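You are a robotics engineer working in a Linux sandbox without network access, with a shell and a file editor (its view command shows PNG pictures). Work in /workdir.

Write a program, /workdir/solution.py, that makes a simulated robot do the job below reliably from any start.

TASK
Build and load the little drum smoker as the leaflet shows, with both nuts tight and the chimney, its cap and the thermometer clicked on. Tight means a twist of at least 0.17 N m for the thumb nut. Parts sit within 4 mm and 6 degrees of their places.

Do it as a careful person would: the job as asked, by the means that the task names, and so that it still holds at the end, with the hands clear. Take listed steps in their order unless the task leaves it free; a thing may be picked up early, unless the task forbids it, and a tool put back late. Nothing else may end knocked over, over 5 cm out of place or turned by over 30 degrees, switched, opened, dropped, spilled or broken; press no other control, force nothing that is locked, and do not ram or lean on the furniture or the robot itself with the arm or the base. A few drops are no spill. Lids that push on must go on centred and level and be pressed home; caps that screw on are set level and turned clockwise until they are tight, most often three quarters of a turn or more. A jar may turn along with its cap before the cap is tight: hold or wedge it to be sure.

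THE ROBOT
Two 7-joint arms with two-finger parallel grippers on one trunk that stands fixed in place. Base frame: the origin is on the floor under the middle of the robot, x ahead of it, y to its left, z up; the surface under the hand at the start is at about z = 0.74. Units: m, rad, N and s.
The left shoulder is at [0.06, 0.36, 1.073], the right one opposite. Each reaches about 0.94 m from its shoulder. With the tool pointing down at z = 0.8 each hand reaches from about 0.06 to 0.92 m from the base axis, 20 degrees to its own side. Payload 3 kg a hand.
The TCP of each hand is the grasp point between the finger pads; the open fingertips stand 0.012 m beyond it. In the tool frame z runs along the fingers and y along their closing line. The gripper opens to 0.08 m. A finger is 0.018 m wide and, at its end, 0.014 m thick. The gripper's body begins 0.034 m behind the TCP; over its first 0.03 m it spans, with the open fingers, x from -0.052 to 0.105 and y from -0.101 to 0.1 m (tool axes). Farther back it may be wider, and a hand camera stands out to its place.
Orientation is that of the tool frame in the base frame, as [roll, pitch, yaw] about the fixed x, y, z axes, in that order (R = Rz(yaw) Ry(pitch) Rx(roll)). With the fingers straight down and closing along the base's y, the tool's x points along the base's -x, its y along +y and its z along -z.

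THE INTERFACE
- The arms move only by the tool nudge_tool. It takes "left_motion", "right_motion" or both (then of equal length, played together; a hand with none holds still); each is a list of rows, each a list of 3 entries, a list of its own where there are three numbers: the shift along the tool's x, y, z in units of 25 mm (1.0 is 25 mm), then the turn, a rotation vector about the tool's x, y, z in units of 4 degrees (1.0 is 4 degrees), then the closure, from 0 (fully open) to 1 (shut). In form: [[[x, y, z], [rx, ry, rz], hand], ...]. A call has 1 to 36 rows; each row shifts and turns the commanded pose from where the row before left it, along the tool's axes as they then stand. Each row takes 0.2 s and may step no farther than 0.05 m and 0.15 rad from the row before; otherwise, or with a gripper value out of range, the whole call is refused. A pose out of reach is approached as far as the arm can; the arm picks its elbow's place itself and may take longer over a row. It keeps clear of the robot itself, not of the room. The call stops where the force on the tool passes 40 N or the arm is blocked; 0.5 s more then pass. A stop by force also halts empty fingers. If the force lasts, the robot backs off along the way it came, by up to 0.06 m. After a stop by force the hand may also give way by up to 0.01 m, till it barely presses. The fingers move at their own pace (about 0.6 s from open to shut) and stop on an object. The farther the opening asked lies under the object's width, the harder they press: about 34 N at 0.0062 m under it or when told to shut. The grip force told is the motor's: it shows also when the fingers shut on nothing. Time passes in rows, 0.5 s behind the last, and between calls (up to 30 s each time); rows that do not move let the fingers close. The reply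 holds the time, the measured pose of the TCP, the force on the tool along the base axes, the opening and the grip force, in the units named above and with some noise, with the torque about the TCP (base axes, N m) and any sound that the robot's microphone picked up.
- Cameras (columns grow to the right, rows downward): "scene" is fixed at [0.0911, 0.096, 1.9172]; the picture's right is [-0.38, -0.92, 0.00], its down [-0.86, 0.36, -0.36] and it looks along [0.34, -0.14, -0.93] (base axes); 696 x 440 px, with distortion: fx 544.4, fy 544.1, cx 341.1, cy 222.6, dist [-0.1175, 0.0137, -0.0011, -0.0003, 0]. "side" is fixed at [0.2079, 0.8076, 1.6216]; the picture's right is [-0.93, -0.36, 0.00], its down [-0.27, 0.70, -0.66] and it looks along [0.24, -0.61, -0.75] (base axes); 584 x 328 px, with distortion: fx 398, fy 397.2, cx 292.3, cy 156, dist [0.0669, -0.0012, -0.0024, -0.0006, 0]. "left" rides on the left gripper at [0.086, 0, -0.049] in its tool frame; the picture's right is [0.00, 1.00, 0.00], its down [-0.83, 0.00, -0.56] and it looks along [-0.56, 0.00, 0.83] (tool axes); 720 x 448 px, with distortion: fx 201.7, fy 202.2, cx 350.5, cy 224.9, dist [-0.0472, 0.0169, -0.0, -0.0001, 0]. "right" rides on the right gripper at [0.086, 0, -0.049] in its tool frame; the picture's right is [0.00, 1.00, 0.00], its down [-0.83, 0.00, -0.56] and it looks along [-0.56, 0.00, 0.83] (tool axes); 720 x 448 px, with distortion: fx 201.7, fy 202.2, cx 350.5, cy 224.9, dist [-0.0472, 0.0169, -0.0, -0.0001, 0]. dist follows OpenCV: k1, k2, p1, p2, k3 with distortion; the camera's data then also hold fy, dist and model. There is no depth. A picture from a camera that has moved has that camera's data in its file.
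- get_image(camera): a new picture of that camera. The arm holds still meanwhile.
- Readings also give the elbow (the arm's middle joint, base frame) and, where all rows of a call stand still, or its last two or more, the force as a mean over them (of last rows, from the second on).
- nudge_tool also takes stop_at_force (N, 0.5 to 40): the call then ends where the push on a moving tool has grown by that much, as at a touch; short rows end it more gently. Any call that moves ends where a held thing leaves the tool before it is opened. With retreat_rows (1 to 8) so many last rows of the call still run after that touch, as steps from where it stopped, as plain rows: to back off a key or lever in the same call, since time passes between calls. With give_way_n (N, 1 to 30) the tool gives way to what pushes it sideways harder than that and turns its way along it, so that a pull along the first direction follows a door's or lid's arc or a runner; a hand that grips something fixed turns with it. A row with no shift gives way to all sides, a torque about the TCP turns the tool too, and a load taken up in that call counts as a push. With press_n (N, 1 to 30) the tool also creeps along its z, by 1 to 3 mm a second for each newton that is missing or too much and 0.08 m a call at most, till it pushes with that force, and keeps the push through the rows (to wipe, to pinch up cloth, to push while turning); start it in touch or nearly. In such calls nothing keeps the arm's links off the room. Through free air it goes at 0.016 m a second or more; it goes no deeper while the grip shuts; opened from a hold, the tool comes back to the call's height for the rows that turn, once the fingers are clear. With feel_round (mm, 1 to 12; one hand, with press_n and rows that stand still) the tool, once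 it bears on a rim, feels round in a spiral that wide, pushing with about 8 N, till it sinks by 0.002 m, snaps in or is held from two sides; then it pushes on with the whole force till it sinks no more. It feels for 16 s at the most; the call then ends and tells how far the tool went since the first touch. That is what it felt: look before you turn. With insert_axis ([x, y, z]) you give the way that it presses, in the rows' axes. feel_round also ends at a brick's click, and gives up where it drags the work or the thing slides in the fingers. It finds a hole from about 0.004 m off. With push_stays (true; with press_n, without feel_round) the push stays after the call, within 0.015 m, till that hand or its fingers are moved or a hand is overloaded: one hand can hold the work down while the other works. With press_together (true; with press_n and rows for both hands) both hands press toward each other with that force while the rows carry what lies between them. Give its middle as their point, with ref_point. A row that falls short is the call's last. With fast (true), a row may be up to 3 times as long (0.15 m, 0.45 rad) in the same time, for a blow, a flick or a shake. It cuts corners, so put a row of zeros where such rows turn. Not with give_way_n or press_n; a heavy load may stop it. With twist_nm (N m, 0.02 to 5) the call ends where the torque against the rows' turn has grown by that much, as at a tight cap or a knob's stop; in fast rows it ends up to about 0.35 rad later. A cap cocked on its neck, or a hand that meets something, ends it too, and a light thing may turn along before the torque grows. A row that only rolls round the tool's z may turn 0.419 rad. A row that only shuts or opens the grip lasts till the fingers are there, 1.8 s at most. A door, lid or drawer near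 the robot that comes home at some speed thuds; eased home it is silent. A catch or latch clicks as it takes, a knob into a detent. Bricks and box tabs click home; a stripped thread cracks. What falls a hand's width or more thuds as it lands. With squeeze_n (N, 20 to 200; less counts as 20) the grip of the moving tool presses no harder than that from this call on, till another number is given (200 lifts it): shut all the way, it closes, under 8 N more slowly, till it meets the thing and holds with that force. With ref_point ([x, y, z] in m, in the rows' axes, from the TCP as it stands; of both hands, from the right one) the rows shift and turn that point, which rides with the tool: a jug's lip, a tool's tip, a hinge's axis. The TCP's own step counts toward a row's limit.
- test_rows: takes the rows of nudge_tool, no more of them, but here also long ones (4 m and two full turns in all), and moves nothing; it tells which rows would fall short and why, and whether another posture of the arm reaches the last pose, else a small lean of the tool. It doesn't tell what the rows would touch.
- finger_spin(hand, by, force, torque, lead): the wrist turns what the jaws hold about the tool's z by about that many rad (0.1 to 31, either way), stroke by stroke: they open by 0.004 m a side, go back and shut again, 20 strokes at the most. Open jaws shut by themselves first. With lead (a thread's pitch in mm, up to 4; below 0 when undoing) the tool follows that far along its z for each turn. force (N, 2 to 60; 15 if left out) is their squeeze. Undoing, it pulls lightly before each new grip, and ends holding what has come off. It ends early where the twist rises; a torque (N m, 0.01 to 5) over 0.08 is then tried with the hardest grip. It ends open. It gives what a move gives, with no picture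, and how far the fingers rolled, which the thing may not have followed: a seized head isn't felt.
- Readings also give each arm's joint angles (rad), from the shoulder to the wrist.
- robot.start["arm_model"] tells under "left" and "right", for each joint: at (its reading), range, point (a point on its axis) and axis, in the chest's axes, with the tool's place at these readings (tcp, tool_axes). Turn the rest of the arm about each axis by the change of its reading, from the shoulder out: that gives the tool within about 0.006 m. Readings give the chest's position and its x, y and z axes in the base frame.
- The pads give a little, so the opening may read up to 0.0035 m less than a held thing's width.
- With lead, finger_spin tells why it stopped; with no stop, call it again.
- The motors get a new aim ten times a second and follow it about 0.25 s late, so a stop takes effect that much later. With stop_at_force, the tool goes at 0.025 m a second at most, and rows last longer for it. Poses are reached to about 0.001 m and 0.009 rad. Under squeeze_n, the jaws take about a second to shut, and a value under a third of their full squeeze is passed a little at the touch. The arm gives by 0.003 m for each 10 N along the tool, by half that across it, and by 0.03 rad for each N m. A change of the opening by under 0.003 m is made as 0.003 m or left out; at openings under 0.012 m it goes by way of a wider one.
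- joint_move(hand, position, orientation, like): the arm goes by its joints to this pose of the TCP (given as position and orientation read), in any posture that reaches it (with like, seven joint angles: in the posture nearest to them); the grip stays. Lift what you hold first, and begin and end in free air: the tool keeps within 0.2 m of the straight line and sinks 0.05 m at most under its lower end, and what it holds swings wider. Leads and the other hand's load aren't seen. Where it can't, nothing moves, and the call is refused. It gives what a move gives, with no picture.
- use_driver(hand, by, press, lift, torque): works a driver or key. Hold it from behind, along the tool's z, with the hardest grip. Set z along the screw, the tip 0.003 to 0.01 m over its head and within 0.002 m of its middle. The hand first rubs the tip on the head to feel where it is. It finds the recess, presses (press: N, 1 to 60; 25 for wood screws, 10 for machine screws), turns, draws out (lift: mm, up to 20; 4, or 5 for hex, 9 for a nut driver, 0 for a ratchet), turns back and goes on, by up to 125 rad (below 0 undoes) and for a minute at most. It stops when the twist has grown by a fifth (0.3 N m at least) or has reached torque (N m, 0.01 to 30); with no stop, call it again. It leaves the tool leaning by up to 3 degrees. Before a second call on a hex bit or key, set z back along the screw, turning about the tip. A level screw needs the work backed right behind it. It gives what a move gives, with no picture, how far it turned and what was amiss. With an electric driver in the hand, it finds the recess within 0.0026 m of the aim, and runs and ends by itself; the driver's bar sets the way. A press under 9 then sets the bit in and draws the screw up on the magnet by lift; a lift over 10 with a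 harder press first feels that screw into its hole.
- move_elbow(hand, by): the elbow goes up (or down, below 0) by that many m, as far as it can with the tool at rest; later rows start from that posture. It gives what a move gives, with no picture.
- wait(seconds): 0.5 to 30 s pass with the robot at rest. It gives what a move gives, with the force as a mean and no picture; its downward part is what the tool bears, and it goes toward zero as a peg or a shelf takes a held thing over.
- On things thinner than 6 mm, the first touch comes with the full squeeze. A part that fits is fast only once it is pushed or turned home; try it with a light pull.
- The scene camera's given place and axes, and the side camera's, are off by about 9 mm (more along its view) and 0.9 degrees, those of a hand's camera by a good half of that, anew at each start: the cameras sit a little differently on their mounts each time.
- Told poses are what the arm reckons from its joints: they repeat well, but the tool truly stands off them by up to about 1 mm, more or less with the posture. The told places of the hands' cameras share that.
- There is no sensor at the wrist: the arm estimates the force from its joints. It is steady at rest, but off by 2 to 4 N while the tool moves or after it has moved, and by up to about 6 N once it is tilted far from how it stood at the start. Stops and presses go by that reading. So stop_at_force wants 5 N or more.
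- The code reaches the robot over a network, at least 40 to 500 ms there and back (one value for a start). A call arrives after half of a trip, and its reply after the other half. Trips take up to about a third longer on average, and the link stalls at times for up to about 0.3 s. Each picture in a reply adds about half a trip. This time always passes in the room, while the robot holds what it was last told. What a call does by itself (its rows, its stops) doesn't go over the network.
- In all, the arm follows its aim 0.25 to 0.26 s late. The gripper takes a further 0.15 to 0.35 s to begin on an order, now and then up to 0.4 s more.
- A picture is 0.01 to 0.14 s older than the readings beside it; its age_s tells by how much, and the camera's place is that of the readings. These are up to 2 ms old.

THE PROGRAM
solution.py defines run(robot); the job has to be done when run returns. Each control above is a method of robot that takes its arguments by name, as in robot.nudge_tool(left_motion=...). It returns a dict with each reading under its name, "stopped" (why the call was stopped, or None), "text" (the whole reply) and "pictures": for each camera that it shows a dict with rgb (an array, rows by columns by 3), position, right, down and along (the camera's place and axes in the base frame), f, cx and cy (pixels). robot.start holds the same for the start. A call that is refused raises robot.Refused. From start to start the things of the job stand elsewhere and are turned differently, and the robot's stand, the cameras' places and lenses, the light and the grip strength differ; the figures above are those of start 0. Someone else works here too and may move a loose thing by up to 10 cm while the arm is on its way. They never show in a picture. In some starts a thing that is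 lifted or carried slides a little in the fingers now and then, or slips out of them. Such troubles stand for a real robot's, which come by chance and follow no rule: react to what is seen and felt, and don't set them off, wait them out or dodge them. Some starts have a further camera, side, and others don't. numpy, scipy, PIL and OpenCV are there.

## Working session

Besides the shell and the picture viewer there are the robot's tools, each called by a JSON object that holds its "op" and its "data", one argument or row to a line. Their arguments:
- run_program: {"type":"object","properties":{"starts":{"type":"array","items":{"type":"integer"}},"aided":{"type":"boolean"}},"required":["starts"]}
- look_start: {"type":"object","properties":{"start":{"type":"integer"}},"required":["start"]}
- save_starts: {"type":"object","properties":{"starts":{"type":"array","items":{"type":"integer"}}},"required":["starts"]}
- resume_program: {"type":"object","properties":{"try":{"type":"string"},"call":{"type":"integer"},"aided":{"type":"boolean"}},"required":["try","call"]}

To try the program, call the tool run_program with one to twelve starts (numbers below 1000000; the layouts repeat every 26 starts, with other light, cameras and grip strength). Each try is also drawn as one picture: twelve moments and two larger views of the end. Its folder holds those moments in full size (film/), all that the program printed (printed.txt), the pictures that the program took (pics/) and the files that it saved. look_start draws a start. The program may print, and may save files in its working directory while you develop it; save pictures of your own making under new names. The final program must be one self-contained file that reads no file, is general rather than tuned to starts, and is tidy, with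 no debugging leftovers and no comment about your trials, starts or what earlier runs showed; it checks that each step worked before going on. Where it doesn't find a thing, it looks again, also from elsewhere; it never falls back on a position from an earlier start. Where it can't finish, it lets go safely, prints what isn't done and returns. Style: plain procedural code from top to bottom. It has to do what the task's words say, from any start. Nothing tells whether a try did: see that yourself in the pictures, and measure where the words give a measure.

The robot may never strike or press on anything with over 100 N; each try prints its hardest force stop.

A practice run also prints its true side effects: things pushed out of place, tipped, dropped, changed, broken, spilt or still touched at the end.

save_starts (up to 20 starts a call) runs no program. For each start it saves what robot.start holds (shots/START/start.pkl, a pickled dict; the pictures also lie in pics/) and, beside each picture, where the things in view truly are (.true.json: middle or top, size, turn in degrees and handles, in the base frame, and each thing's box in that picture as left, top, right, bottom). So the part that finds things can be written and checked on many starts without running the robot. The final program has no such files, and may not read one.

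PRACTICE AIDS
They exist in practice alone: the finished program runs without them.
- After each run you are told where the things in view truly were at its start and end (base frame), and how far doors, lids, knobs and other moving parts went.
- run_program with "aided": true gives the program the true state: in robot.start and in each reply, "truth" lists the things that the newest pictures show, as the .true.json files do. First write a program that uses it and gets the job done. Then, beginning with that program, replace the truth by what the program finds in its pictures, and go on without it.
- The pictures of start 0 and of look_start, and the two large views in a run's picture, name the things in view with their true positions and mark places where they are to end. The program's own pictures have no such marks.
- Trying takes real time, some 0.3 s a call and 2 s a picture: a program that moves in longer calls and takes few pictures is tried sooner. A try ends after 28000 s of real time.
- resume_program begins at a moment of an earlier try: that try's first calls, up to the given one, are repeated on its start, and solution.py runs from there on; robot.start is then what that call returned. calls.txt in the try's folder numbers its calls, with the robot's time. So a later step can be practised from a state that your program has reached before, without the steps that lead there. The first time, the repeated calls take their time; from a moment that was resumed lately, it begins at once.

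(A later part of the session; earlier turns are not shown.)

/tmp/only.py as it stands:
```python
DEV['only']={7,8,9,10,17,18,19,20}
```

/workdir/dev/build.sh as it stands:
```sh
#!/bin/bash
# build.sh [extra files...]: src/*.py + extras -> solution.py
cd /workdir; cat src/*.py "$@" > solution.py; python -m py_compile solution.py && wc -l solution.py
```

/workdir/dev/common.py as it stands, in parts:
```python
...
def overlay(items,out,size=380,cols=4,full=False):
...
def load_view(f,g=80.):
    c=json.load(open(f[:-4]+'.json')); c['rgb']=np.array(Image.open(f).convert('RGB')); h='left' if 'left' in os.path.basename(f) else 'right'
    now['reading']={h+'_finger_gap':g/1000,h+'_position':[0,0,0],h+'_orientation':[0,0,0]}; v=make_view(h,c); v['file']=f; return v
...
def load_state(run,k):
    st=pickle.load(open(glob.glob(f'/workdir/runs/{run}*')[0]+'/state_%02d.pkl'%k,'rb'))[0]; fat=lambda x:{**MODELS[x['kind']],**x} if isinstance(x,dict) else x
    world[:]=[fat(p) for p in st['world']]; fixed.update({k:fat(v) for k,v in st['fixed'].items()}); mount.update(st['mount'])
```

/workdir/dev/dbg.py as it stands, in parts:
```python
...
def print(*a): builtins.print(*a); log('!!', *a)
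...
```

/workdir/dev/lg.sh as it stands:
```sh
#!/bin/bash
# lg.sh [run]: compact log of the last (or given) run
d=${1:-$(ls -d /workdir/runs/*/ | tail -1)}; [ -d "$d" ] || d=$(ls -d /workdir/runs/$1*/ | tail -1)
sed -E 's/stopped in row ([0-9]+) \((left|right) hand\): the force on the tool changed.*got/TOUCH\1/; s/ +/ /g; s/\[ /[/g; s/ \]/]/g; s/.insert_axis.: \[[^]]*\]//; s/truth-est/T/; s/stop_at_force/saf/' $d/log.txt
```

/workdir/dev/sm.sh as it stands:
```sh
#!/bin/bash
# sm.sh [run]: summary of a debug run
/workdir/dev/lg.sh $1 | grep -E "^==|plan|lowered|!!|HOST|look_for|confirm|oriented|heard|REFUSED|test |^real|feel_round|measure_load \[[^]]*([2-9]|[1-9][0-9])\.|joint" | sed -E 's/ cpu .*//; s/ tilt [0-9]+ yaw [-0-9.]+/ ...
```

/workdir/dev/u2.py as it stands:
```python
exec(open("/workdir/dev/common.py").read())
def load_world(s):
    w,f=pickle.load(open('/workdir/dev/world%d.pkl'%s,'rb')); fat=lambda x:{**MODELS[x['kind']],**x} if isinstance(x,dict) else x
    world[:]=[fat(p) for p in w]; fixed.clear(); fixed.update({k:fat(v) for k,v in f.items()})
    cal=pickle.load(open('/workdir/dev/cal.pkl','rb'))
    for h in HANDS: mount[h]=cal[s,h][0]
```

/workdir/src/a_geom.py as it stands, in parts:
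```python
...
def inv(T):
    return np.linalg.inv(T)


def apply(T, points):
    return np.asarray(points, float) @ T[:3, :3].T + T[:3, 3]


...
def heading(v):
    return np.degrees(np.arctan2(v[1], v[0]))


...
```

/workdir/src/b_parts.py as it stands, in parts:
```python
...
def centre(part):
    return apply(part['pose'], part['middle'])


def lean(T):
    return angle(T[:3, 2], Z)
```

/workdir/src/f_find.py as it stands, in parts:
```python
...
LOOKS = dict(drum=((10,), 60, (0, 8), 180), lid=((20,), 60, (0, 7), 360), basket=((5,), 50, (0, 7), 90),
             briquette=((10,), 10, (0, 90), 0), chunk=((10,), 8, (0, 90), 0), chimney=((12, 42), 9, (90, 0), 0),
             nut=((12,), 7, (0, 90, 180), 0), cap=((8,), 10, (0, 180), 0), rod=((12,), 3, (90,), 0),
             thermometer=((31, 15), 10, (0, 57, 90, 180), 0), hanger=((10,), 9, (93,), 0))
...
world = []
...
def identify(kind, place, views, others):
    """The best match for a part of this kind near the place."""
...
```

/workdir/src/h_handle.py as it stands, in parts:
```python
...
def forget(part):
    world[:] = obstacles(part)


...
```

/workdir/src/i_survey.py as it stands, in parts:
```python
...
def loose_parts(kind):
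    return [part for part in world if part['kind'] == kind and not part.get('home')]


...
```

```bash
cd /workdir; dev/sm.sh runs/041_start84/ | cut -c1-600 | head -9; sed -n '/^== 8/,$p' runs/041_start84/log.txt | cut -c1-250 | head -130
```

```text
0 :
1 basket: | plan [443.9 -209.1 0.8] l0.3 y13.0 s0.63 right [0. 0. 17.] pitch 0 |!! Trying again: the right hand was stopped on its way. | look_for basket ['basket [445.2 -207. 0.8] l0.1 y12.8 s0.76 '] | plan [445.2 -207. 0.8] l0.1 y12.8 s0.76 right [0. 0. 17.] pitch 0 | lowered -0.7 | confirm [0.7 -0.3 0.3 0. -0.1 -0.] s0.65 
2 chunk: | plan [229. -68.9 0.4] l0.0 y-90.0 s0.84 right [0. 0. 29.] pitch 0 | lowered -0.8 | confirm [0.2 -0.2 0. 0.1 0.1 0.] s0.63 
3 briquette: | plan [169.9 88.5 0.4] l0.3 y-90.0 s0.92 right [0. 0. 27.] pitch 0 | lowered 0.1 | confirm [1.4 0.4 -0.6 0.4 -0.3 -0.] s0.79 
4 briquette: | plan [229. 5.2 0.2] l0.0 y-90.0 s0.96 right [0. 0. 28.5] pitch 12 | lowered -1.2 | confirm [-0. -0. 0. 0. -0. -0.] s0.42 
5 briquette: | plan [73.9 -193.6 0.3] l0.0 y-90.0 s0.97 left [0. 0. 27.] pitch 0 | lowered -0.2 | confirm [-0. -0. -0. -0. -0. -0.] s0.87 
6 briquette: | plan [253.1 -128. 0.1] l0.0 y-90.0 s0.95 right [0. 0. 27.] pitch 0 | lowered -1.0 | confirm [0.1 0.2 0. -0.1 0. 0.] s0.55 
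7 drum: | plan [-409.7 18.2 -0.2] l0.2 y4.5 s0.71 left [31.2 66.8 106.] pitch 0 | lowered -1.9 | confirm [0. 0.1 -0.3 -0. -0.1 -0.3] s0.69 
== 8 install nut
   plan nut [ 186.7 -178.8    0.3] l0.0 y-90.0 s0.73   left [-4.   0.  21.5] pitch 15 cpu 1.5
134 t289/2 l nudge 11 {'fast': True} [ 181.7 -178.8   81.1] y-90 l14.9 F [ 0.1 -0.7  1.1] Mz-0.14 gap 36.3/0 q3 0.3  
135 pic left
   take [-0.4 -0.2  0.2  0.  -0.1 -0. ] nut [ 186.9 -179.2    0.5] l0.1 y-90.0 s0.66 
136 t293/3 l nudge 13 {'stop_at_force': 9} [ 182.6 -179.    21.9] y-90 l15.0 F [-0.8 -1.3  0.8] Mz-0.16 gap 36.3/0 q3 0.3  
137 t294/2 l nudge 1  [ 182.5 -179.    21.7] y-90 l15.0 F [-0.7 -0.9  0.6] Mz-0.21 gap 24.0/28 q3 0.3  
138 t296/3 l nudge 17  [ 181.9 -177.8  214.5] y-90 l14.9 F [-0.9 -1.   1.2] Mz0.05 gap 0.0/20 q3 0.4 stopped in row 6 (left hand): the held thing left the tool; the commanded pose is now the measured one 
!! Trying again: the left hand was stopped on its way.
139 t298/3 l nudge 6  [ 181.4 -178.2  279.2] y-90 l15.0 F [ 0.6 -1.   0.7] Mz-0.22 gap 32.1/0 q3 0.4  
140 t302/3 l nudge 14 {'fast': True} [-413.3  -58.   308. ] y0 l0.2 F [ 0.2 -1.2  1. ] Mz-0.16 gap 32.1/0 q3 -0.1  
141 t305/3 r nudge 12 {'fast': True} [ 186.2 -178.4  210.4] y-35 l12.1 F [ 1.5 -0.7  1.3] Mz0.26 gap 79.5/0 q3 0.1  
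142 pic right
143 t308/2 r nudge 9 {'fast': True} [ 185.9 -177.6  210.2] y25 l12.0 F [-0.3 -1.   0.9] Mz0.16 gap 79.5/0 q3 0.1  
144 pic right
145 t311/2 r nudge 9 {'fast': True} [ 186.2 -178.1  210.3] y85 l12.1 F [ 1.6 -0.2  0.5] Mz-0.04 gap 79.5/0 q3 0.2  
146 pic right
   look_for nut ['nut [ 259.9 -241.8    0.4] l1.2 y-90.0 s0.65 ', 'nut [ 194.1 -173.4    0.2] l0.0 y-90.0 s0.44 ']
147 t324/9 r nudge 12 {'fast': True} [522.8 -57.5 308.5] y0 l0.2 F [ 1.4 -1.   0.6] Mz0.29 gap 79.5/0 q3 -0.1  
   plan nut [ 194.1 -173.4    0.2] l0.0 y-90.0 s0.44   left [-4.   0.  21.5] pitch 15 cpu 1.6
149 t329/4 l nudge 17 {'fast': True} [ 189.9 -172.3   82.8] y-90 l15.1 F [-0.2 -1.8  0.8] Mz-0.02 gap 36.0/0 q3 0.4  
150 pic left
   take [ 0.  0. -0.  0.  0.  0.] nut [ 194.1 -173.4    0.2] l0.0 y-90.0 s0.29 
151 t333/3 l nudge 14 {'stop_at_force': 9} [ 190.3 -174.    21.6] y-90 l14.7 F [ 0.1 -1.7  0.8] Mz-0.11 gap 36.0/0 q3 0.3  
152 t334/1 l nudge 1  [ 190.2 -174.    21.3] y-90 l14.7 F [ 0.3 -1.7  1.2] Mz-0.10 gap 27.9/28 q3 0.3  
!! Trying again: the jaws missed the nut.
153 t336/2 l nudge 6  [ 189.3 -173.6   86.8] y-90 l14.7 F [ 0.2 -0.8  1.9] Mz-0.19 gap 36.0/0 q3 0.4  
154 t340/3 l nudge 17 {'fast': True} [-414.   -56.7  305.7] y0 l0.2 F [ 0.2 -1.3  1.8] Mz-0.19 gap 36.0/0 q3 -0.0  
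155 t343/3 r nudge 12 {'fast': True} [ 194.2 -173.2  149.5] y-36 l11.8 F [ 0.8 -0.3  1. ] Mz-0.03 gap 79.5/0 q3 0.1  
156 pic right
157 t346/2 r nudge 9 {'fast': True} [ 194.2 -173.8  150.6] y24 l12.0 F [ 0.  -1.9  1.7] Mz0.03 gap 79.5/0 q3 0.2  
158 pic right
159 t350/2 r nudge 9 {'fast': True} [ 193.9 -174.7  150.2] y84 l12.0 F [-0.1 -1.7  2. ] Mz0.12 gap 79.5/0 q3 0.3  
160 pic right
   look_for nut ['nut [ 259.9 -241.8    0.4] l1.2 y-90.0 s0.65 ', 'nut [ 193.9 -173.1   -0.4] l0.0 y-90.0 s0.45 ']
161 t362/8 r nudge 13 {'fast': True} [522.1 -58.1 308.6] y0 l0.2 F [ 0.5 -0.8  1.4] Mz0.12 gap 79.5/0 q3 -0.0  
   plan nut [ 193.9 -173.1   -0.4] l0.0 y-90.0 s0.45   left [-4.   0.  21.5] pitch 15 cpu 1.7
163 t366/3 l nudge 17 {'fast': True} [ 189.6 -173.1   81.4] y-90 l15.2 F [-0.9 -1.7  1.6] Mz-0.10 gap 36.0/0 q3 0.4  
164 pic left
   take [ 0.  0. -0. -0.  0.  0.] nut [ 193.9 -173.1   -0.4] l0.0 y-90.0 s0.29 
165 t371/4 l nudge 14 {'stop_at_force': 9} [ 189.1 -173.1   21.5] y-90 l15.2 F [ 1.4 -0.7  2.5] Mz0.07 gap 36.0/0 q3 0.3  
166 t372/3 l nudge 1  [ 189.2 -173.1   21.6] y-90 l14.7 F [ 1.4 -0.2  2.4] Mz0.04 gap 27.9/28 q3 0.3  
!! Trying again: the jaws missed the nut.
167 t374/3 l nudge 6  [ 188.5 -173.    86.1] y-90 l14.6 F [ 1.3 -1.   0.5] Mz-0.33 gap 35.7/0 q3 0.4  
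168 t378/3 l nudge 17 {'fast': True} [-414.8  -57.7  304.4] y0 l0.3 F [0.6 0.1 1.2] Mz-0.15 gap 35.7/0 q3 -0.1  
169 t381/2 r nudge 12 {'fast': True} [ 193.1 -171.9  148.9] y-36 l11.8 F [ 1.3 -1.7  2.8] Mz0.14 gap 79.5/0 q3 0.2  
170 pic right
171 t384/2 r nudge 9 {'fast': True} [ 194.  -172.7  150.9] y25 l12.1 F [ 0.3 -1.4  1.5] Mz0.07 gap 79.5/0 q3 0.3  
172 pic right
173 t387/2 r nudge 9 {'fast': True} [ 194.4 -173.1  150.3] y85 l12.0 F [ 1.2 -0.7  1.4] Mz0.05 gap 79.5/0 q3 0.4  
174 pic right
   look_for nut ['nut [ 259.9 -241.8    0.4] l1.2 y-90.0 s0.65 ', 'nut [ 186.1 -163.8   12.9] l90.0 y-133.3 s0.47 ']
175 t400/7 r nudge 13 {'fast': True} [521.1 -58.4 309.3] y0 l0.1 F [ 1.4 -0.5  1.6] Mz0.19 gap 79.5/0 q3 0.0  
   plan nut [ 259.9 -241.8    0.4] l1.2 y-90.0 s0.65   left [-4.   0.  21.5] pitch 15 cpu 1.6
177 t404/3 l nudge 18 {'fast': True} [ 256.  -241.2   82.6] y-90 l15.7 F [ 1.  -1.5  0.9] Mz-0.03 gap 35.7/0 q3 0.4  
178 pic left
   take [-0.2 -0.1  0.1  0.  -0.  -0. ] nut [ 260.  -242.     0.6] l1.2 y-90.0 s0.56 
179 t408/3 l nudge 14 {'stop_at_force': 9} [ 256.  -241.5   21.7] y-90 l15.7 F [ 0.1 -0.5  2.8] Mz-0.10 gap 35.7/0 q3 0.4  
180 t410/2 l nudge 1  [ 255.9 -241.3   21.7] y-90 l15.7 F [-0.2 -1.   2.5] Mz-0.15 gap 24.0/29 q3 0.4  
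181 t411/3 l nudge 19  [ 254.6 -241.6  205.5] y-90 l16.0 F [ 0.1 -1.2  1. ] Mz-0.30 gap 0.0/23 q3 0.5 stopped in row 6 (left hand): the held thing left the tool; the commanded pose is now the measured one {'heard': 'thud'}
!! Trying again: the left hand was stopped on its way.
182 t414/2 l nudge 6  [ 254.6 -241.2  269.6] y-90 l15.9 F [ 0.1 -0.5  0.1] Mz-0.19 gap 32.1/0 q3 0.5  {'heard': 'thud'}
183 t417/2 l nudge 15 {'fast': True} [-413.9  -57.1  306.7] y0 l0.2 F [0.8 0.2 0.8] Mz-0.10 gap 32.1/0 q3 -0.1  
184 t420/2 r nudge 11 {'fast': True} [ 258.8 -243.   200. ] y-39 l11.9 F [ 0.7 -0.7  2. ] Mz0.12 gap 79.5/0 q3 0.3  
185 pic right
186 t423/2 r nudge 9 {'fast': True} [ 258.9 -241.2  200. ] y20 l12.1 F [-0.7 -0.7  1.4] Mz0.16 gap 79.5/0 q3 0.3  
187 pic right
188 t426/2 r nudge 9 {'fast': True} [ 258.5 -241.6  200.5] y81 l12.3 F [-0.1  0.6  0.7] Mz0.11 gap 79.5/0 q3 0.3  
189 pic right
   look_for nut ['nut [ 186.1 -163.8   12.9] l90.0 y-133.3 s0.47 ']
   plan nut [ 186.1 -163.8   12.9] l90.0 y-133.3 s0.47  STOPOVER right [ 4.5  0.  15. ] pitch 90 cpu 4.9
191 t441/2 r nudge 9 {'fast': True} [ 197. -174.   77.] y46 l0.1 F [-0.1  0.4  0.2] Mz0.08 gap 36.3/0 q3 0.2  
192 pic right
   take [-0. -0. -0. -0.  0. -0.] nut [ 186.1 -163.8   12.9] l90.0 y46.5 s0.48 
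193 t445/2 r nudge 13 {'stop_at_force': 9} [ 196.6 -174.6   18.2] y46 l0.1 F [ 0.8 -0.2  2.7] Mz0.14 gap 36.3/0 q3 0.2  
194 t446/2 r nudge 1  [ 196.7 -174.7   18.2] y46 l0.1 F [ 0.9 -0.3  2.7] Mz0.14 gap 24.0/28 q3 0.2  
195 t449/3 r nudge 9  [ 148.9 -226.3   37.4] y0 l0.3 F [ 0.2 -0.9  1.8] Mz0.12 gap 24.0/27 q3 0.0  
196 t451/4 r nudge 6 {'stop_at_force': 6} [ 150.  -226.7   17.9] y0 l0.3 F [ 1.5 -0.8  1.4] Mz0.14 gap 24.0/28 q3 0.0 stopped in row 6 (right hand): the force on the tool changed by as much as was asked; the commanded pose now lies on the row's line,
197 t453/2 r nudge 6  [ 150.  -226.4   82.7] y0 l0.1 F [1.8 0.3 0.2] Mz0.04 gap 32.1/0 q3 0.1  
   plan nut [ 150.1 -211.4   12.7] l90.3 y163.6 s0.48  STOPOVER right [-4.5  0.  18. ] pitch 40 cpu 6.2
199 t463/3 r nudge 17 {'fast': True} [ 149.9 -229.5   77.5] y180 l50.3 F [ 0.4 -0.5  0.9] Mz-0.18 gap 32.1/0 q3 0.1  
200 pic right
   take [-0.  0. -0.  0.  0. -0.] nut [ 150.1 -211.5   12.7] l90.2 y-16.8 s0.54 
201 t467/2 r nudge 14 {'stop_at_force': 9} [ 150.3 -229.8   16.3] y180 l50.2 F [ 0.3 -2.2  0.4] Mz0.01 gap 32.1/0 q3 0.1  
202 t469/2 r nudge 1  [ 150.3 -229.8   16.2] y180 l50.2 F [ 0.2 -2.   0.3] Mz0.02 gap 24.3/28 q3 0.1  
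203 t470/3 r nudge 22  [ 149.9 -228.9   53.9] y163 l38.1 F [ 0.9 -1.7  0.3] Mz0.01 gap 0.0/21 q3 0.1 stopped in row 5 (right hand): the held thing left the tool; the commanded pose is now the measured one 
!! Trying again: the right hand was stopped on its way.
204 t472/2 r nudge 6  [ 149.6 -228.9  118.5] y163 l38.2 F [-0.3 -0.4  0.6] Mz-0.05 gap 32.1/0 q3 0.1  
205 t477/4 r nudge 18 {'fast': True} [ 151.5 -222.6  151. ] y-29 l12.1 F [-0.2 -0.5  2.3] Mz0.07 gap 79.5/0 q3 0.0  
206 pic right
207 t480/2 r nudge 9 {'fast': True} [ 151.7 -223.5  149.5] y31 l11.8 F [ 0.8 -1.3  2.5] Mz0.11 gap 79.5/0 q3 0.1  
208 pic right
209 t483/2 r nudge 9 {'fast': True} [ 151.4 -223.2  150.1] y91 l11.8 F [-0.1 -1.2  2.1] Mz-0.07 gap 79.5/0 q3 0.2  
210 pic right
   look_for nut ['nut [ 162.8 -211.1   12.8] l90.0 y-164.8 s0.60 ']
211 t493/6 r nudge 13 {'fast': True} [522.3 -59.1 310.4] y-0 l0.4 F [-0.5 -0.5  1.9] Mz0.05 gap 79.5/0 q3 -0.2  
   plan nut [ 162.8 -211.1   12.8] l90.0 y-164.8 s0.60  STOPOVER left [-4.5  0.  18. ] pitch 40 cpu 6.2
213 t498/3 l nudge 19 {'fast': True} [ 167.7 -229.6   77.8] y-165 l50.0 F [ 0.3 -0.8 -0.2] Mz-0.09 gap 32.1/0 q3 0.4  
214 pic left
   take [-0.2 -0.1  0.   0.  -0.   0. ] nut [ 162.9 -211.3   12.8] l90.0 y-164.8 s0.51 
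215 t502/2 l nudge 14 {'stop_at_force': 9} [ 166.9 -227.7   17.9] y-165 l50.0 F [ 0.4 -1.1  0.6] Mz-0.07 gap 32.1/0 q3 0.3  
216 t503/2 l nudge 1  [ 167.2 -227.9   18. ] y-165 l50.0 F [ 0.5 -1.5  0.7] Mz-0.06 gap 24.3/28 q3 0.3  
217 t508/6 l nudge 21  [ 144.9 -226.3   37.8] y-60 l40.2 F [ 0.   0.1 -0.8] Mz-0.07 gap 24.3/28 q3 0.2  
218 t510/3 l nudge 6 {'stop_at_force': 6} [ 144.8 -224.5   17.3] y-60 l40.1 F [-0.5 -1.   2.8] Mz-0.01 gap 24.3/28 q3 0.1  
219 t512/3 l nudge 6  [ 145.5 -224.8   80.1] y-60 l39.7 F [-0.6 -0.9 -1. ] Mz-0.17 gap 32.1/0 q3 0.2  
   plan nut [ 149.4 -221.9    0.1] l0.1 y-60.3 s0.51   left [-4.   0.  21.5] pitch 15 cpu 1.6
221 t516/2 l nudge 8 {'fast': True} [ 144.8 -222.    81.5] y-90 l15.5 F [ 1.2 -2.   0.8] Mz-0.01 gap 36.3/0 q3 0.8  
222 pic left
   take [ 0.  -0.3  0.3  0.   0.   0. ] nut [ 149.7 -221.8    0.4] l0.0 y-90.3 s0.65 
223 t520/2 l nudge 13 {'stop_at_force': 9} [ 145.5 -222.    22.4] y-91 l14.6 F [-0.8 -0.8  1.5] Mz0.03 gap 36.3/0 q3 0.7  
224 t521/2 l nudge 1  [ 145.4 -222.    22.4] y-91 l14.6 F [-0.9 -0.8  1.5] Mz0.04 gap 24.0/28 q3 0.7  
225 t525/6 l nudge 17  [-120.3    1.4  123.7] y-90 l14.7 F [ 0.2 -1.7  1.3] Mz-0.21 gap 24.0/28 q3 0.9  
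226 pic left
   measure_load [-0.   0.  -0.2  0.   0.1  0. ] nut [-116.2    1.8  101. ] l0.1 y-90.3 s0.25 
   follow [-0.1 -0.1  0.1  0.  -0.   0.1] drum [ 0.5 -0.2 71.2] l0.0 y-90.4 s0.57 
227 t527/1 l nudge 2  [-119.8    0.6  114.5] y-91 l14.4 F [ 0.5 -1.2  0.3] Mz-0.04 gap 24.0/28 q3 0.9  
228 t529/3 l nudge 6 {'stop_at_force': 6} [-119.8    1.1  107.9] y-90 l14.4 F [ 1.6 -0.6  0.4] Mz-0.02 gap 24.0/28 q3 0.9 stopped in row 6 (left hand): the force on the tool changed by as much as was asked; the commanded pose now lies on the row's li
229 t530/4 l nudge 5 {'press_n': 8} [-120.1    1.   107.6] y-90 l14.4 F [-0.8  0.   6.3] Mz-0.02 gap 24.0/28 q3 0.9  
230 t533/8 l nudge 5 {'press_n': 8, 'feel_round': 4} [-120.6    0.2  101.1] y-90 l14.8 F [ 0.1 -0.2  2.2] Mz0.16 gap 24.0/28 q3 0.9 stopped in row 5 (left hand): it sank and bears again, or is held from two sides; the commanded pose is now the measur
   lowered -1.3
231 t536/3 l nudge 6  [-120.9   -0.1  165.7] y-90 l14.8 F [ 0.8 -0.9  0.9] Mz-0.08 gap 32.1/0 q3 0.9  
232 pic left
   confirm [-0.   0.1 -0.1 -0.  -0.  -0. ] nut [-115.5    0.8   80.6] l0.0 y-90.4 s0.34 
## saved 08 at call 232 real 780 cpu 170
== 9 install nut
233 t539/2 l nudge 9 {'fast': True} [  -0.4 -193.   169.5] y-93 l12.1 F [-0.9 -0.8  1.5] Mz-0.02 gap 79.8/0 q3 1.0  
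234 pic left
235 t542/2 l nudge 9 {'fast': True} [  -0.6 -192.2  150.4] y-33 l11.7 F [ 0.6 -0.9  2.9] Mz0.05 gap 79.8/0 q3 0.8  
236 pic left
237 t545/2 l nudge 9 {'fast': True} [  -0.7 -192.8  150.2] y27 l12.1 F [ 0.  -1.9  1.9] Mz0.00 gap 79.8/0 q3 0.7  
```

View /workdir/runs/041_start84/film.png

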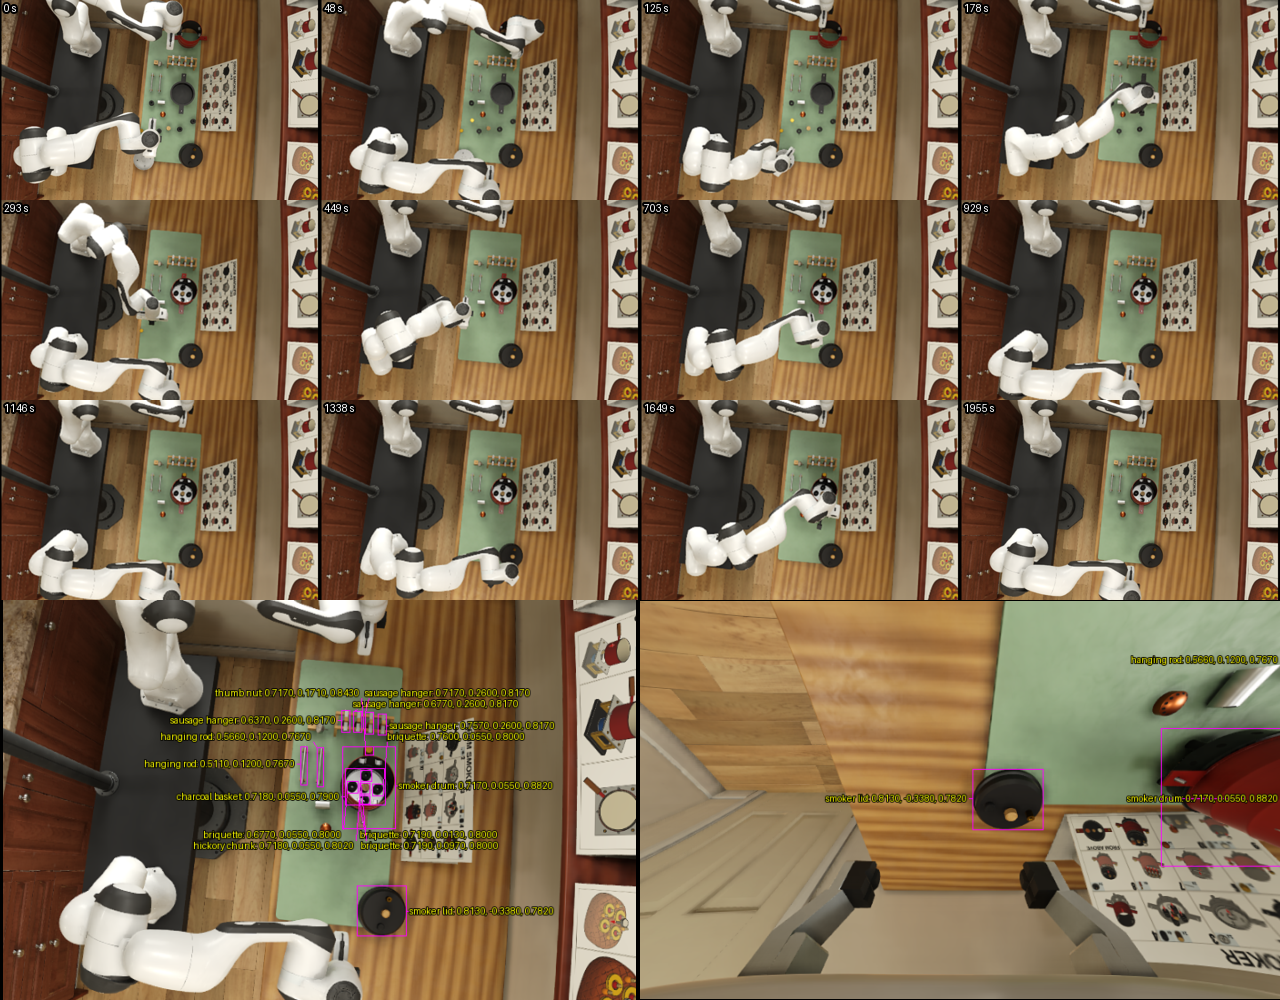

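```bash
cd /workdir; sed -n '/^== 1 /,/^== 2/p' runs/041_start84/log.txt | cut -c1-230 | head -22; cat dev/common.py; cat dev/only.sh; cat dev/res.sh; ls runs/041_start84/pics | sed -n '90,130p' | tr '\n' ' '
```

```text
== 1 install basket
   plan basket [ 443.9 -209.1    0.8] l0.3 y13.0 s0.63   right [ 0.  0. 17.] pitch 0 cpu 0.4
41 t95/3 r nudge 12 {'fast': True} [ 445.3 -210.6   78.6] y58 l0.1 F [ 1.8 -1.4  0.2] Mz0.06 gap 48.0/0 q3 -0.0  
42 pic right
   take [ 0.1  0.5  0.3  0.   0.2 -0. ] basket [ 443.4 -209.     1. ] l0.2 y13.0 s0.70 
43 t99/2 r nudge 14 {'stop_at_force': 9} [ 443.1 -208.9   18.1] y58 l0.2 F [ 1.8 -0.8  1.8] Mz0.15 gap 48.0/0 q3 -0.0  
44 t100/3 r nudge 1  [ 443.1 -209.    18.2] y58 l0.2 F [ 1.9 -0.8  1.7] Mz0.14 gap 36.6/28 q3 -0.0  
45 t102/2 r nudge 16  [ 442.7 -209.2  127.4] y58 l0.2 F [ 0.4 -1.5  1.4] Mz-0.03 gap 0.0/22 q3 0.0 stopped in row 4 (right hand): the held thing left the tool; the commanded pose is now the measured one 
!! Trying again: the right hand was stopped on its way.
46 t104/1 r nudge 6  [ 442.6 -208.8  192.3] y58 l0.2 F [ 1.5 -1.3 -0.1] Mz-0.01 gap 43.5/0 q3 0.0  
47 t108/3 r nudge 13 {'fast': True} [ 442.7 -209.8  170.1] y-64 l11.9 F [0.3 0.  1.5] Mz0.08 gap 79.5/0 q3 0.0  
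48 pic right
49 t111/1 r nudge 9 {'fast': True} [ 442.8 -209.4  171.6] y-4 l12.2 F [ 2.1 -1.8  0.8] Mz0.04 gap 79.5/0 q3 0.1  
50 pic right
51 t114/1 r nudge 9 {'fast': True} [ 442.7 -208.8  169.4] y57 l11.6 F [ 0.2 -1.5  1.4] Mz-0.03 gap 79.5/0 q3 0.1  
52 pic right
   look_for basket ['basket [ 445.2 -207.     0.8] l0.1 y12.8 s0.76 ']
   plan basket [ 445.2 -207.     0.8] l0.1 y12.8 s0.76   right [ 0.  0. 17.] pitch 0 cpu 0.4
54 t121/3 r nudge 12 {'fast': True} [ 446.1 -207.5   78.5] y-32 l0.3 F [ 0.9 -0.2  1.1] Mz0.11 gap 47.7/0 q3 0.0  
55 pic right
   take [ 0.1 -0.   0.2  0.1  0.1  0.1] basket [ 445.2 -206.8    1. ] l0.1 y-77.1 s0.76 
56 t125/2 r nudge 14 {'stop_at_force': 9} [ 444.7 -207.3   18. ] y-32 l0.4 F [ 0.6 -0.4  0.2] Mz-0.09 gap 47.7/0 q3 0.0  
import sys,glob,pickle,json,time,os
for f in sorted(glob.glob('/workdir/src/*.py')): exec(compile('\n'*0+open(f).read(),f,'exec'))
from PIL import Image, ImageDraw
np.set_printoptions(precision=2,suppress=True,linewidth=170)
def start_views(s):
    st=pickle.load(open(f'/workdir/shots/{s}/start.pkl','rb')); now['reading']=st
    return [make_view(h,st['pictures'][h]) for h in HANDS]
def truth(s):
    out={}
    for f in glob.glob(f'/workdir/shots/{s%26}/pics/*.true.json'):
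        for t in json.load(open(f))['things']: out[t['name'],tuple(t['centre'])]=t
    return list(out.values())
def true_base(s):
    h=[t['centre'] for t in truth(s) if 'hanger' in t['name']]; return np.mean(h,0)[:2]*1000+[20,-205] if len(h)==4 else np.full(2,np.nan)
def overlay(items,out,size=380,cols=4,full=False):
    tiles=[]
    for v,parts,*label in items:
        U=[]; mount[v['hand']]=v.get('mount',mount[v['hand']])
        for p in parts:
            P,_,O=seen_edges(p,v,[q for q in parts if q is not p]); U.append(project(v,apply(p['pose'],P)))
        u=np.vstack(U)
        if len(u)<3 and not full: continue
        if full: c=np.array([360,224]); k=size/720; wh=(size,int(448*k)); r=np.array([360,224])
        else: c=(u.min(0)+u.max(0))/2; r=max((u.max(0)-u.min(0)).max()/2+8,20); k=size/(2*r); wh=(size,size); r=np.array([r,r])
        im=cv2.warpAffine(np.uint8(v['image']),np.array([[-k,0,k*(c[0]+r[0])],[0,-k,k*(c[1]+r[1])]]),wh,flags=cv2.INTER_CUBIC)
        im=(255*(im/255.)**0.75).astype(np.uint8)
        for i,uu in enumerate(U):
            for p in uu: cv2.circle(im,tuple(np.round(k*(c+r-p)*8).astype(int).tolist()),7,[(0,255,255),(255,0,255),(60,120,255)][i%3],-1,cv2.LINE_AA,3)
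        if label: cv2.putText(im,str(label[0]),(3,14),0,0.45,(255,255,0),1,cv2.LINE_AA)
        tiles.append(im)
    while len(tiles)%cols: tiles.append(np.zeros_like(tiles[0]))
    Image.fromarray(np.vstack([np.hstack(tiles[i:i+cols]) for i in range(0,len(tiles),cols)])).save(out)
def load_view(f,g=80.):
    c=json.load(open(f[:-4]+'.json')); c['rgb']=np.array(Image.open(f).convert('RGB')); h='left' if 'left' in os.path.basename(f) else 'right'
    now['reading']={h+'_finger_gap':g/1000,h+'_position':[0,0,0],h+'_orientation':[0,0,0]}; v=make_view(h,c); v['file']=f; return v
def run_views(run):
    return [load_view(f) for f in sorted(glob.glob(f'/workdir/runs/{run}/pics/*.png')) if not os.path.basename(f).startswith('000') and ('left' in f or 'right' in f)]
SURV=[0,2,3,5,7,9,11,12,13,17,21,24]
def log(*a): print(*a)
def restore(path):
    st, n = pickle.load(open(path, 'rb'))
    for k, v in st.items():
        globals()[k].clear(); (globals()[k].extend if isinstance(v, list) else globals()[k].update)(v)
def load_tracks(run):
    d=glob.glob(f'/workdir/runs/{run}*')[0]; out=[]; f=open(d+'/tracks.pkl','rb')
    pics=sorted(p for p in glob.glob(d+'/pics/*.png') if not os.path.basename(p).startswith('000') and ('left' in p or 'right' in p))
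    fat=lambda x:{**MODELS[x['kind']],**x} if isinstance(x,dict) else x
    st=pickle.load(open(sorted(glob.glob(d+'/state_*.pkl'))[0],'rb'))[0] if glob.glob(d+'/state_*.pkl') else None
    if st: fixed.update({k:fat(v) for k,v in st['fixed'].items()})
    while True:
        try: who,part,others,shifts,leeway,guesses,margin,vs,m,res=pickle.load(f)
        except EOFError: return out
        if 'where' not in dir():
            where=[(np.array(c['position'])*1000,np.array(c['right']),p) for p in pics for c in [json.load(open(p[:-4]+'.json'))]]
            skip=next((i-vs[0][0]+1 for i,w in enumerate(where) if np.linalg.norm(w[0]-(vs[0][2]@CAMERA)[:3,3])<0.01),None)
            if skip is None: del where; pics0=None
            else: pics=pics[skip:]
        out.append(dict(who=who,part=fat(part),others=[fat(o) for o in others],shifts=shifts,leeway=leeway,guesses=[fat(g) for g in guesses],margin=margin,mount=m,res=fat(res),vs=[(pics[n-1],g,T,h) for n,g,T,h in vs]))
def views_for(t):
    mount.update(t['mount']); return [dict(load_view(f,g),tool=T) for f,g,T,h in t['vs']]
def load_state(run,k):
    st=pickle.load(open(glob.glob(f'/workdir/runs/{run}*')[0]+'/state_%02d.pkl'%k,'rb'))[0]; fat=lambda x:{**MODELS[x['kind']],**x} if isinstance(x,dict) else x
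    world[:]=[fat(p) for p in st['world']]; fixed.update({k:fat(v) for k,v in st['fixed'].items()}); mount.update(st['mount'])
#!/bin/bash
# only.sh "python expr of steps": debug build that does only these steps
echo "DEV['only']=$1" > /tmp/only.py; /workdir/dev/build.sh dev/dbg.py /tmp/only.py $2
#!/bin/bash
# res.sh RUN K [STOP] [extra]: build for resuming from a saved state
f=$(ls -d /workdir/runs/$1*)/state_$(printf %02d $2).pkl
echo "DEV['path']='$f'; DEV['stop']=${3:-99}" > /tmp/res.py; /workdir/dev/build.sh dev/dbg.py /tmp/res.py $4
python -c "import pickle;print('call',pickle.load(open('$f','rb'))[1])"
152_left.png 157_left.json 157_left.png 161_left.json 161_left.png 164_left.json 164_left.png 172_right.json 172_right.png 175_right.json 175_right.png 177_right.json 177_right.png 182_left.json 182_left.png 189_right.json 189_right.png 191_right.json 191_right.png 193_right.json 193_right.png 198_left.json 198_left.png 204_right.json 204_right.png 207_right.json 207_right.png 209_right.json 209_right.png 214_left.json 214_left.png 221_right.json 221_right.png 223_right.json 223_right.png 226_right.json 226_right.png 229_right.json 229_right.png 238_right.json 238_right.png 
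```

```bash
cd /workdir; cat > dev/n1.py <<'E'
exec(open('/workdir/dev/common.py').read())
load_state('041',7)
fs=sorted(glob.glob('/workdir/runs/041_start84/pics/*.png'))
fs=[f for f in fs if ('left' in f or 'right' in f) and not os.path.basename(f).startswith('000')]
k0=[i for i,f in enumerate(fs) if '172_right' in f][0]
print([os.path.basename(f) for f in fs[k0-2:k0+22]])
nuts=loose_parts('nut'); near=min(nuts,key=lambda p:-centre(p)[0]); forget(near); place=centre(near)
items=[]
for grp in ([0,1,2],[4,5,6],[8,9,10]):
    vs=[load_view(fs[k0+i]) for i in grp]
    for tilts in ((0,),(90,),(180,)):
        LOOKS['nut']=((12,),7,tilts,0)
        p=identify('nut',place+(5,-8,0),vs,world)
        print(grp,tilts,apply(inv(world[0]['pose']),centre(p)),round(lean(p['pose']),1),round(heading(p['pose'][:3,2])),round(p['support'],2))
        if tilts!=(180,): items+=[(v,[p],f'{tilts} {p["support"]:.2f}') for v in vs]
overlay(items,'/tmp/n1.png',size=220,cols=6)
E
python dev/n1.py
```

```text
['161_left.png', '164_left.png', '172_right.png', '175_right.png', '177_right.png', '182_left.png', '189_right.png', '191_right.png', '193_right.png', '198_left.png', '204_right.png', '207_right.png', '209_right.png', '214_left.png', '221_right.png', '223_right.png', '226_right.png', '229_right.png', '238_right.png', '245_right.png', '247_right.png', '249_right.png', '254_left.png', '262_left.png']
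[0, 1, 2] (0,) [ 194.38 -172.33   10.5 ] 0.0 -65 0.44
[0, 1, 2] (90,) [ 194.9  -170.61   11.77] 90.0 -135 0.41
[0, 1, 2] (180,) [ 194.01 -171.92   10.61] 180.0 11 0.37
[4, 5, 6] (0,) [ 195.79 -170.73   10.35] 0.0 12 0.42
[4, 5, 6] (90,) [ 194.99 -170.19   11.73] 90.0 -134 0.45
[4, 5, 6] (180,) [ 194.58 -172.41   10.24] 180.0 -7 0.36
[8, 9, 10] (0,) [ 195.48 -171.1    10.23] 0.0 -32 0.44
[8, 9, 10] (90,) [ 194.57 -170.37   11.76] 90.0 -134 0.47
[8, 9, 10] (180,) [ 197.75 -171.95   10.99] 180.0 118 0.35
```

View /tmp/n1.png

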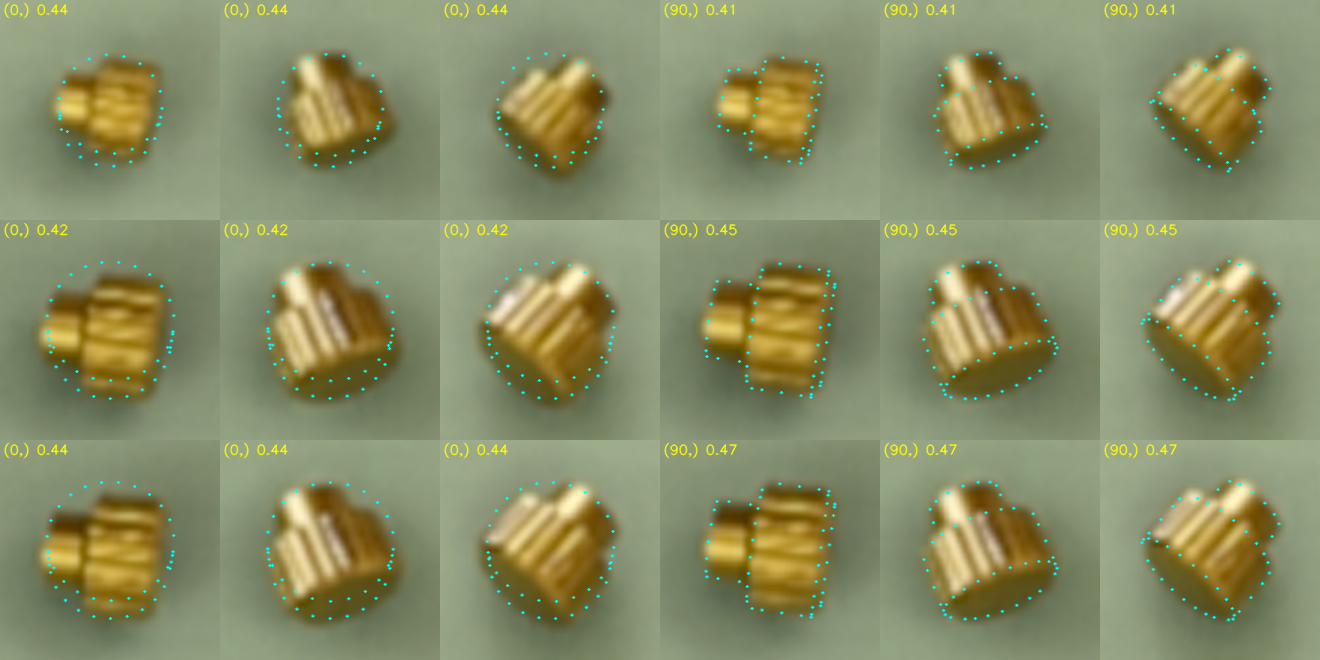

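```bash
cd /workdir; cat dev/drop.py; cat dev/u5.py; cat dev/u4.py | head -40; grep -E "^==|look_for|!!|DROP|drop" runs/035_start31/log.txt | cut -c1-200 | head -70
```

```text
DEV['go on'] = True
_take = take
def take(hand, part, grip, T):
    _take(hand, part, grip, T)
    if part['kind'] in DEV['drops']:
        DEV['drops'].remove(part['kind']); T = tool(hand)
        move(hand, raised(T, DEV.get('drop height', 65)))
        opening[hand] = grip['width'] + 10
        play(hand, [tool(hand)]); opening[hand] = 0; play(hand, [raised(tool(hand), 30)])
        raise Trouble('practice drop')
# offline planner on a run's survey state: python u5.py RUN...
exec(open("/workdir/dev/common.py").read())
import builtins
parked=lambda h: True
arm_twist=lambda h: 0
workable=lambda p,c: c[0][1:] if c else None
_choose=choose
log=lambda *a: builtins.print(*a) if any(k in str(a) for k in os.environ.get('K','STOP chim therm').split()) else 0
exec(open('/workdir/dev/dry.py').read())
for r in sys.argv[1:]:
    load_state(r,0); survey=lambda: world[0]; builtins.print('==',r)
    build(['basket', 'fuel', 'drum', 'nuts', 'proof that the nuts are tight', 'rods', 'sausages', 'lid', 'thermometer', 'chimney', 'cap', 'last check'])
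exec(open("/workdir/dev/u2.py").read())
FLIP=os.environ.get('FLIP')
parked=lambda h: True
arm_twist=lambda h: 0
workable=lambda p,c: c[0][1:] if c else None
at_hand=loose_parts
def install(kind, host, offset, *way_in):
    t=time.time(); o=''; hand='left'; T=leave=PARK['left']
    if kind=='chimney' and FLIP: loose_parts(kind)[0]['pose']=loose_parts(kind)[0]['pose']@END_OVER_END
    for k in range(4):
        try: part, (hand, grip, T, leave), direct = choose(loose_parts(kind), host['pose'] @ offset, []); w=grip['width']; grip=grip['tool']; rest=None if direct else leave@inv(grip)
        except Trouble as e: print('  !!',kind,e); part=loose_parts(kind)[0]; break
        o+='%s%s p%.0f s%.1f/%.1f c%.0f/%.0f'%('STOP ' if rest is not None else '',hand[0],180-lean(grip),strain(hand,T),strain(hand,leave),clearance(T,w+12,obstacles(part)),clearance(leave,w+6,obstacles(part)))
        if rest is None: break
        part['pose']=rest
    if 'STOP' in o or kind=='chimney' or max(strain(hand,T),strain(hand,leave))>4: print(kind[:4],o,'%.0fs'%(time.time()-t) if time.time()-t>2 else '',end='| ')
    part['pose']=host['pose']@offset; part['home']=True; return part
square_lid=lambda *a:0
def tighten(drum,nuts):
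    for h,n in zip(HANDS,nuts):
        n['pose']=stud(h,drum)
    return [9,9]
print0=print
for s in [int(a) for a in sys.argv[1:]] or SURV:
    load_world(s); survey=lambda: world[0]; print('\n==',s,world[0]['pose'][:2,3],end=' ')
    build(['basket', 'fuel', 'drum', 'nuts', 'proof that the nuts are tight', 'rods', 'sausages', 'lid', 'thermometer', 'chimney', 'cap', 'last check'])
== 0 survey 
== 1 install basket
!! Trying again: practice drop.
   look_for basket ['basket [ 394.2 -178.7    0.3] l0.2 y18.3 s0.74 T[-0.8 -0.1 -0.3] tilt 0 yaw 19.0']
== 2 install chunk
!! Trying again: practice drop.
   look_for chunk ['chunk [ 199.9 -247.7    0.3] l0.1 y-90.0 s0.75 T[-0.9 -0.4 -0.2] tilt 0 yaw 13.0']
== 3 install briquette
!! Trying again: practice drop.
   look_for briquette ['briquette [ 205.3 -132.6   -0.5] l0.0 y-90.0 s1.00 T[-1.   0.1  0.7] tilt 0 yaw -90.0', 'briquette [223.4 -62.5  -0.2] l0.0 y-90.0 s0.97 T[-1.1  0.2  0.5] tilt 0 yaw 73.0', 'br
== 7 install drum
!! Trying again: practice drop.
   look_for drum []
   look_for drum []
   look_for drum []
   look_for drum ['drum [-397.6   22.4    0.3] l0.1 y155.1 s0.77 T[-0.2  0.3 -0. ] tilt 0 yaw 156.0']
== 8 install nut
!! Trying again: practice drop.
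   look_for nut ['nut [156.6 -17.7  -0.5] l0.0 y-90.0 s0.79 T[-0.9 -0.6  0.8] tilt 0 yaw -88.0', 'nut [  60.1 -203.5   -0.8] l0.0 y-90.0 s0.72 T[-1.1 -0.1  0.7] tilt 0 yaw -90.0']
!! The nuts bear 9.00 and 9.00 N m.
== 11 install rod
!! Trying again: practice drop.
   look_for rod ['rod [ -64.9 -205.2   14.1] l90.0 y87.5 s0.74 T[-1.5 -0.2  1. ] tilt 12 yaw -90.0', 'rod [ -64.7 -149.3   14.2] l90.0 y89.2 s0.78 T[-1.4  0.   1.1] tilt 15 yaw -90.0']
== 12 install rod
== 13 install hanger
!! Trying again: practice drop.
   look_for hanger ['hanger [-205.2  -80.1   99.7] l0.1 y0.0 s0.70 T[-0.9 -0.4 -0.5] tilt 0 yaw 0.0', 'hanger [-205.5  -40.1   99.7] l0.1 y0.2 s0.69 T[-0.9 -0.7 -0.6] tilt 0 yaw 0.0', 'hanger [-205.2 
== 14 install hanger
== 17 install lid
!! Trying again: practice drop.
   look_for lid ['lid [380.6  81.   -0.7] l7.0 y160.4 s0.72 T[-0.   0.2  0.9] tilt 8 yaw 160.0']
== 18 install thermometer
!! Trying again: practice drop.
   look_for thermometer ['thermometer [-169.  -197.8    0.8] l57.0 y-166.2 s0.58 ']
!! Trying again: the thermometer is not where it was.
   look_for thermometer ['thermometer [-164.2 -196.2    0.4] l57.7 y-166.2 s0.64 ']
== 19 install chimney
!! Trying again: practice drop.
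   look_for chimney ['chimney [274.7 -64.7  15.3] l90.0 y87.4 s0.48 ']
!! Trying again: the right hand fell short.
!! Trying again: the right hand fell short.
!! Trying again: the right hand fell short.
!! Trying again: the right hand fell short.
!! Trying again: the right hand fell short.
!! Trying again: the right hand fell short.
!! Trying again: the right hand fell short.
!! Trying again: the right hand fell short.
!! FAILED the chimney could not be fitted
== 20 install cap
```

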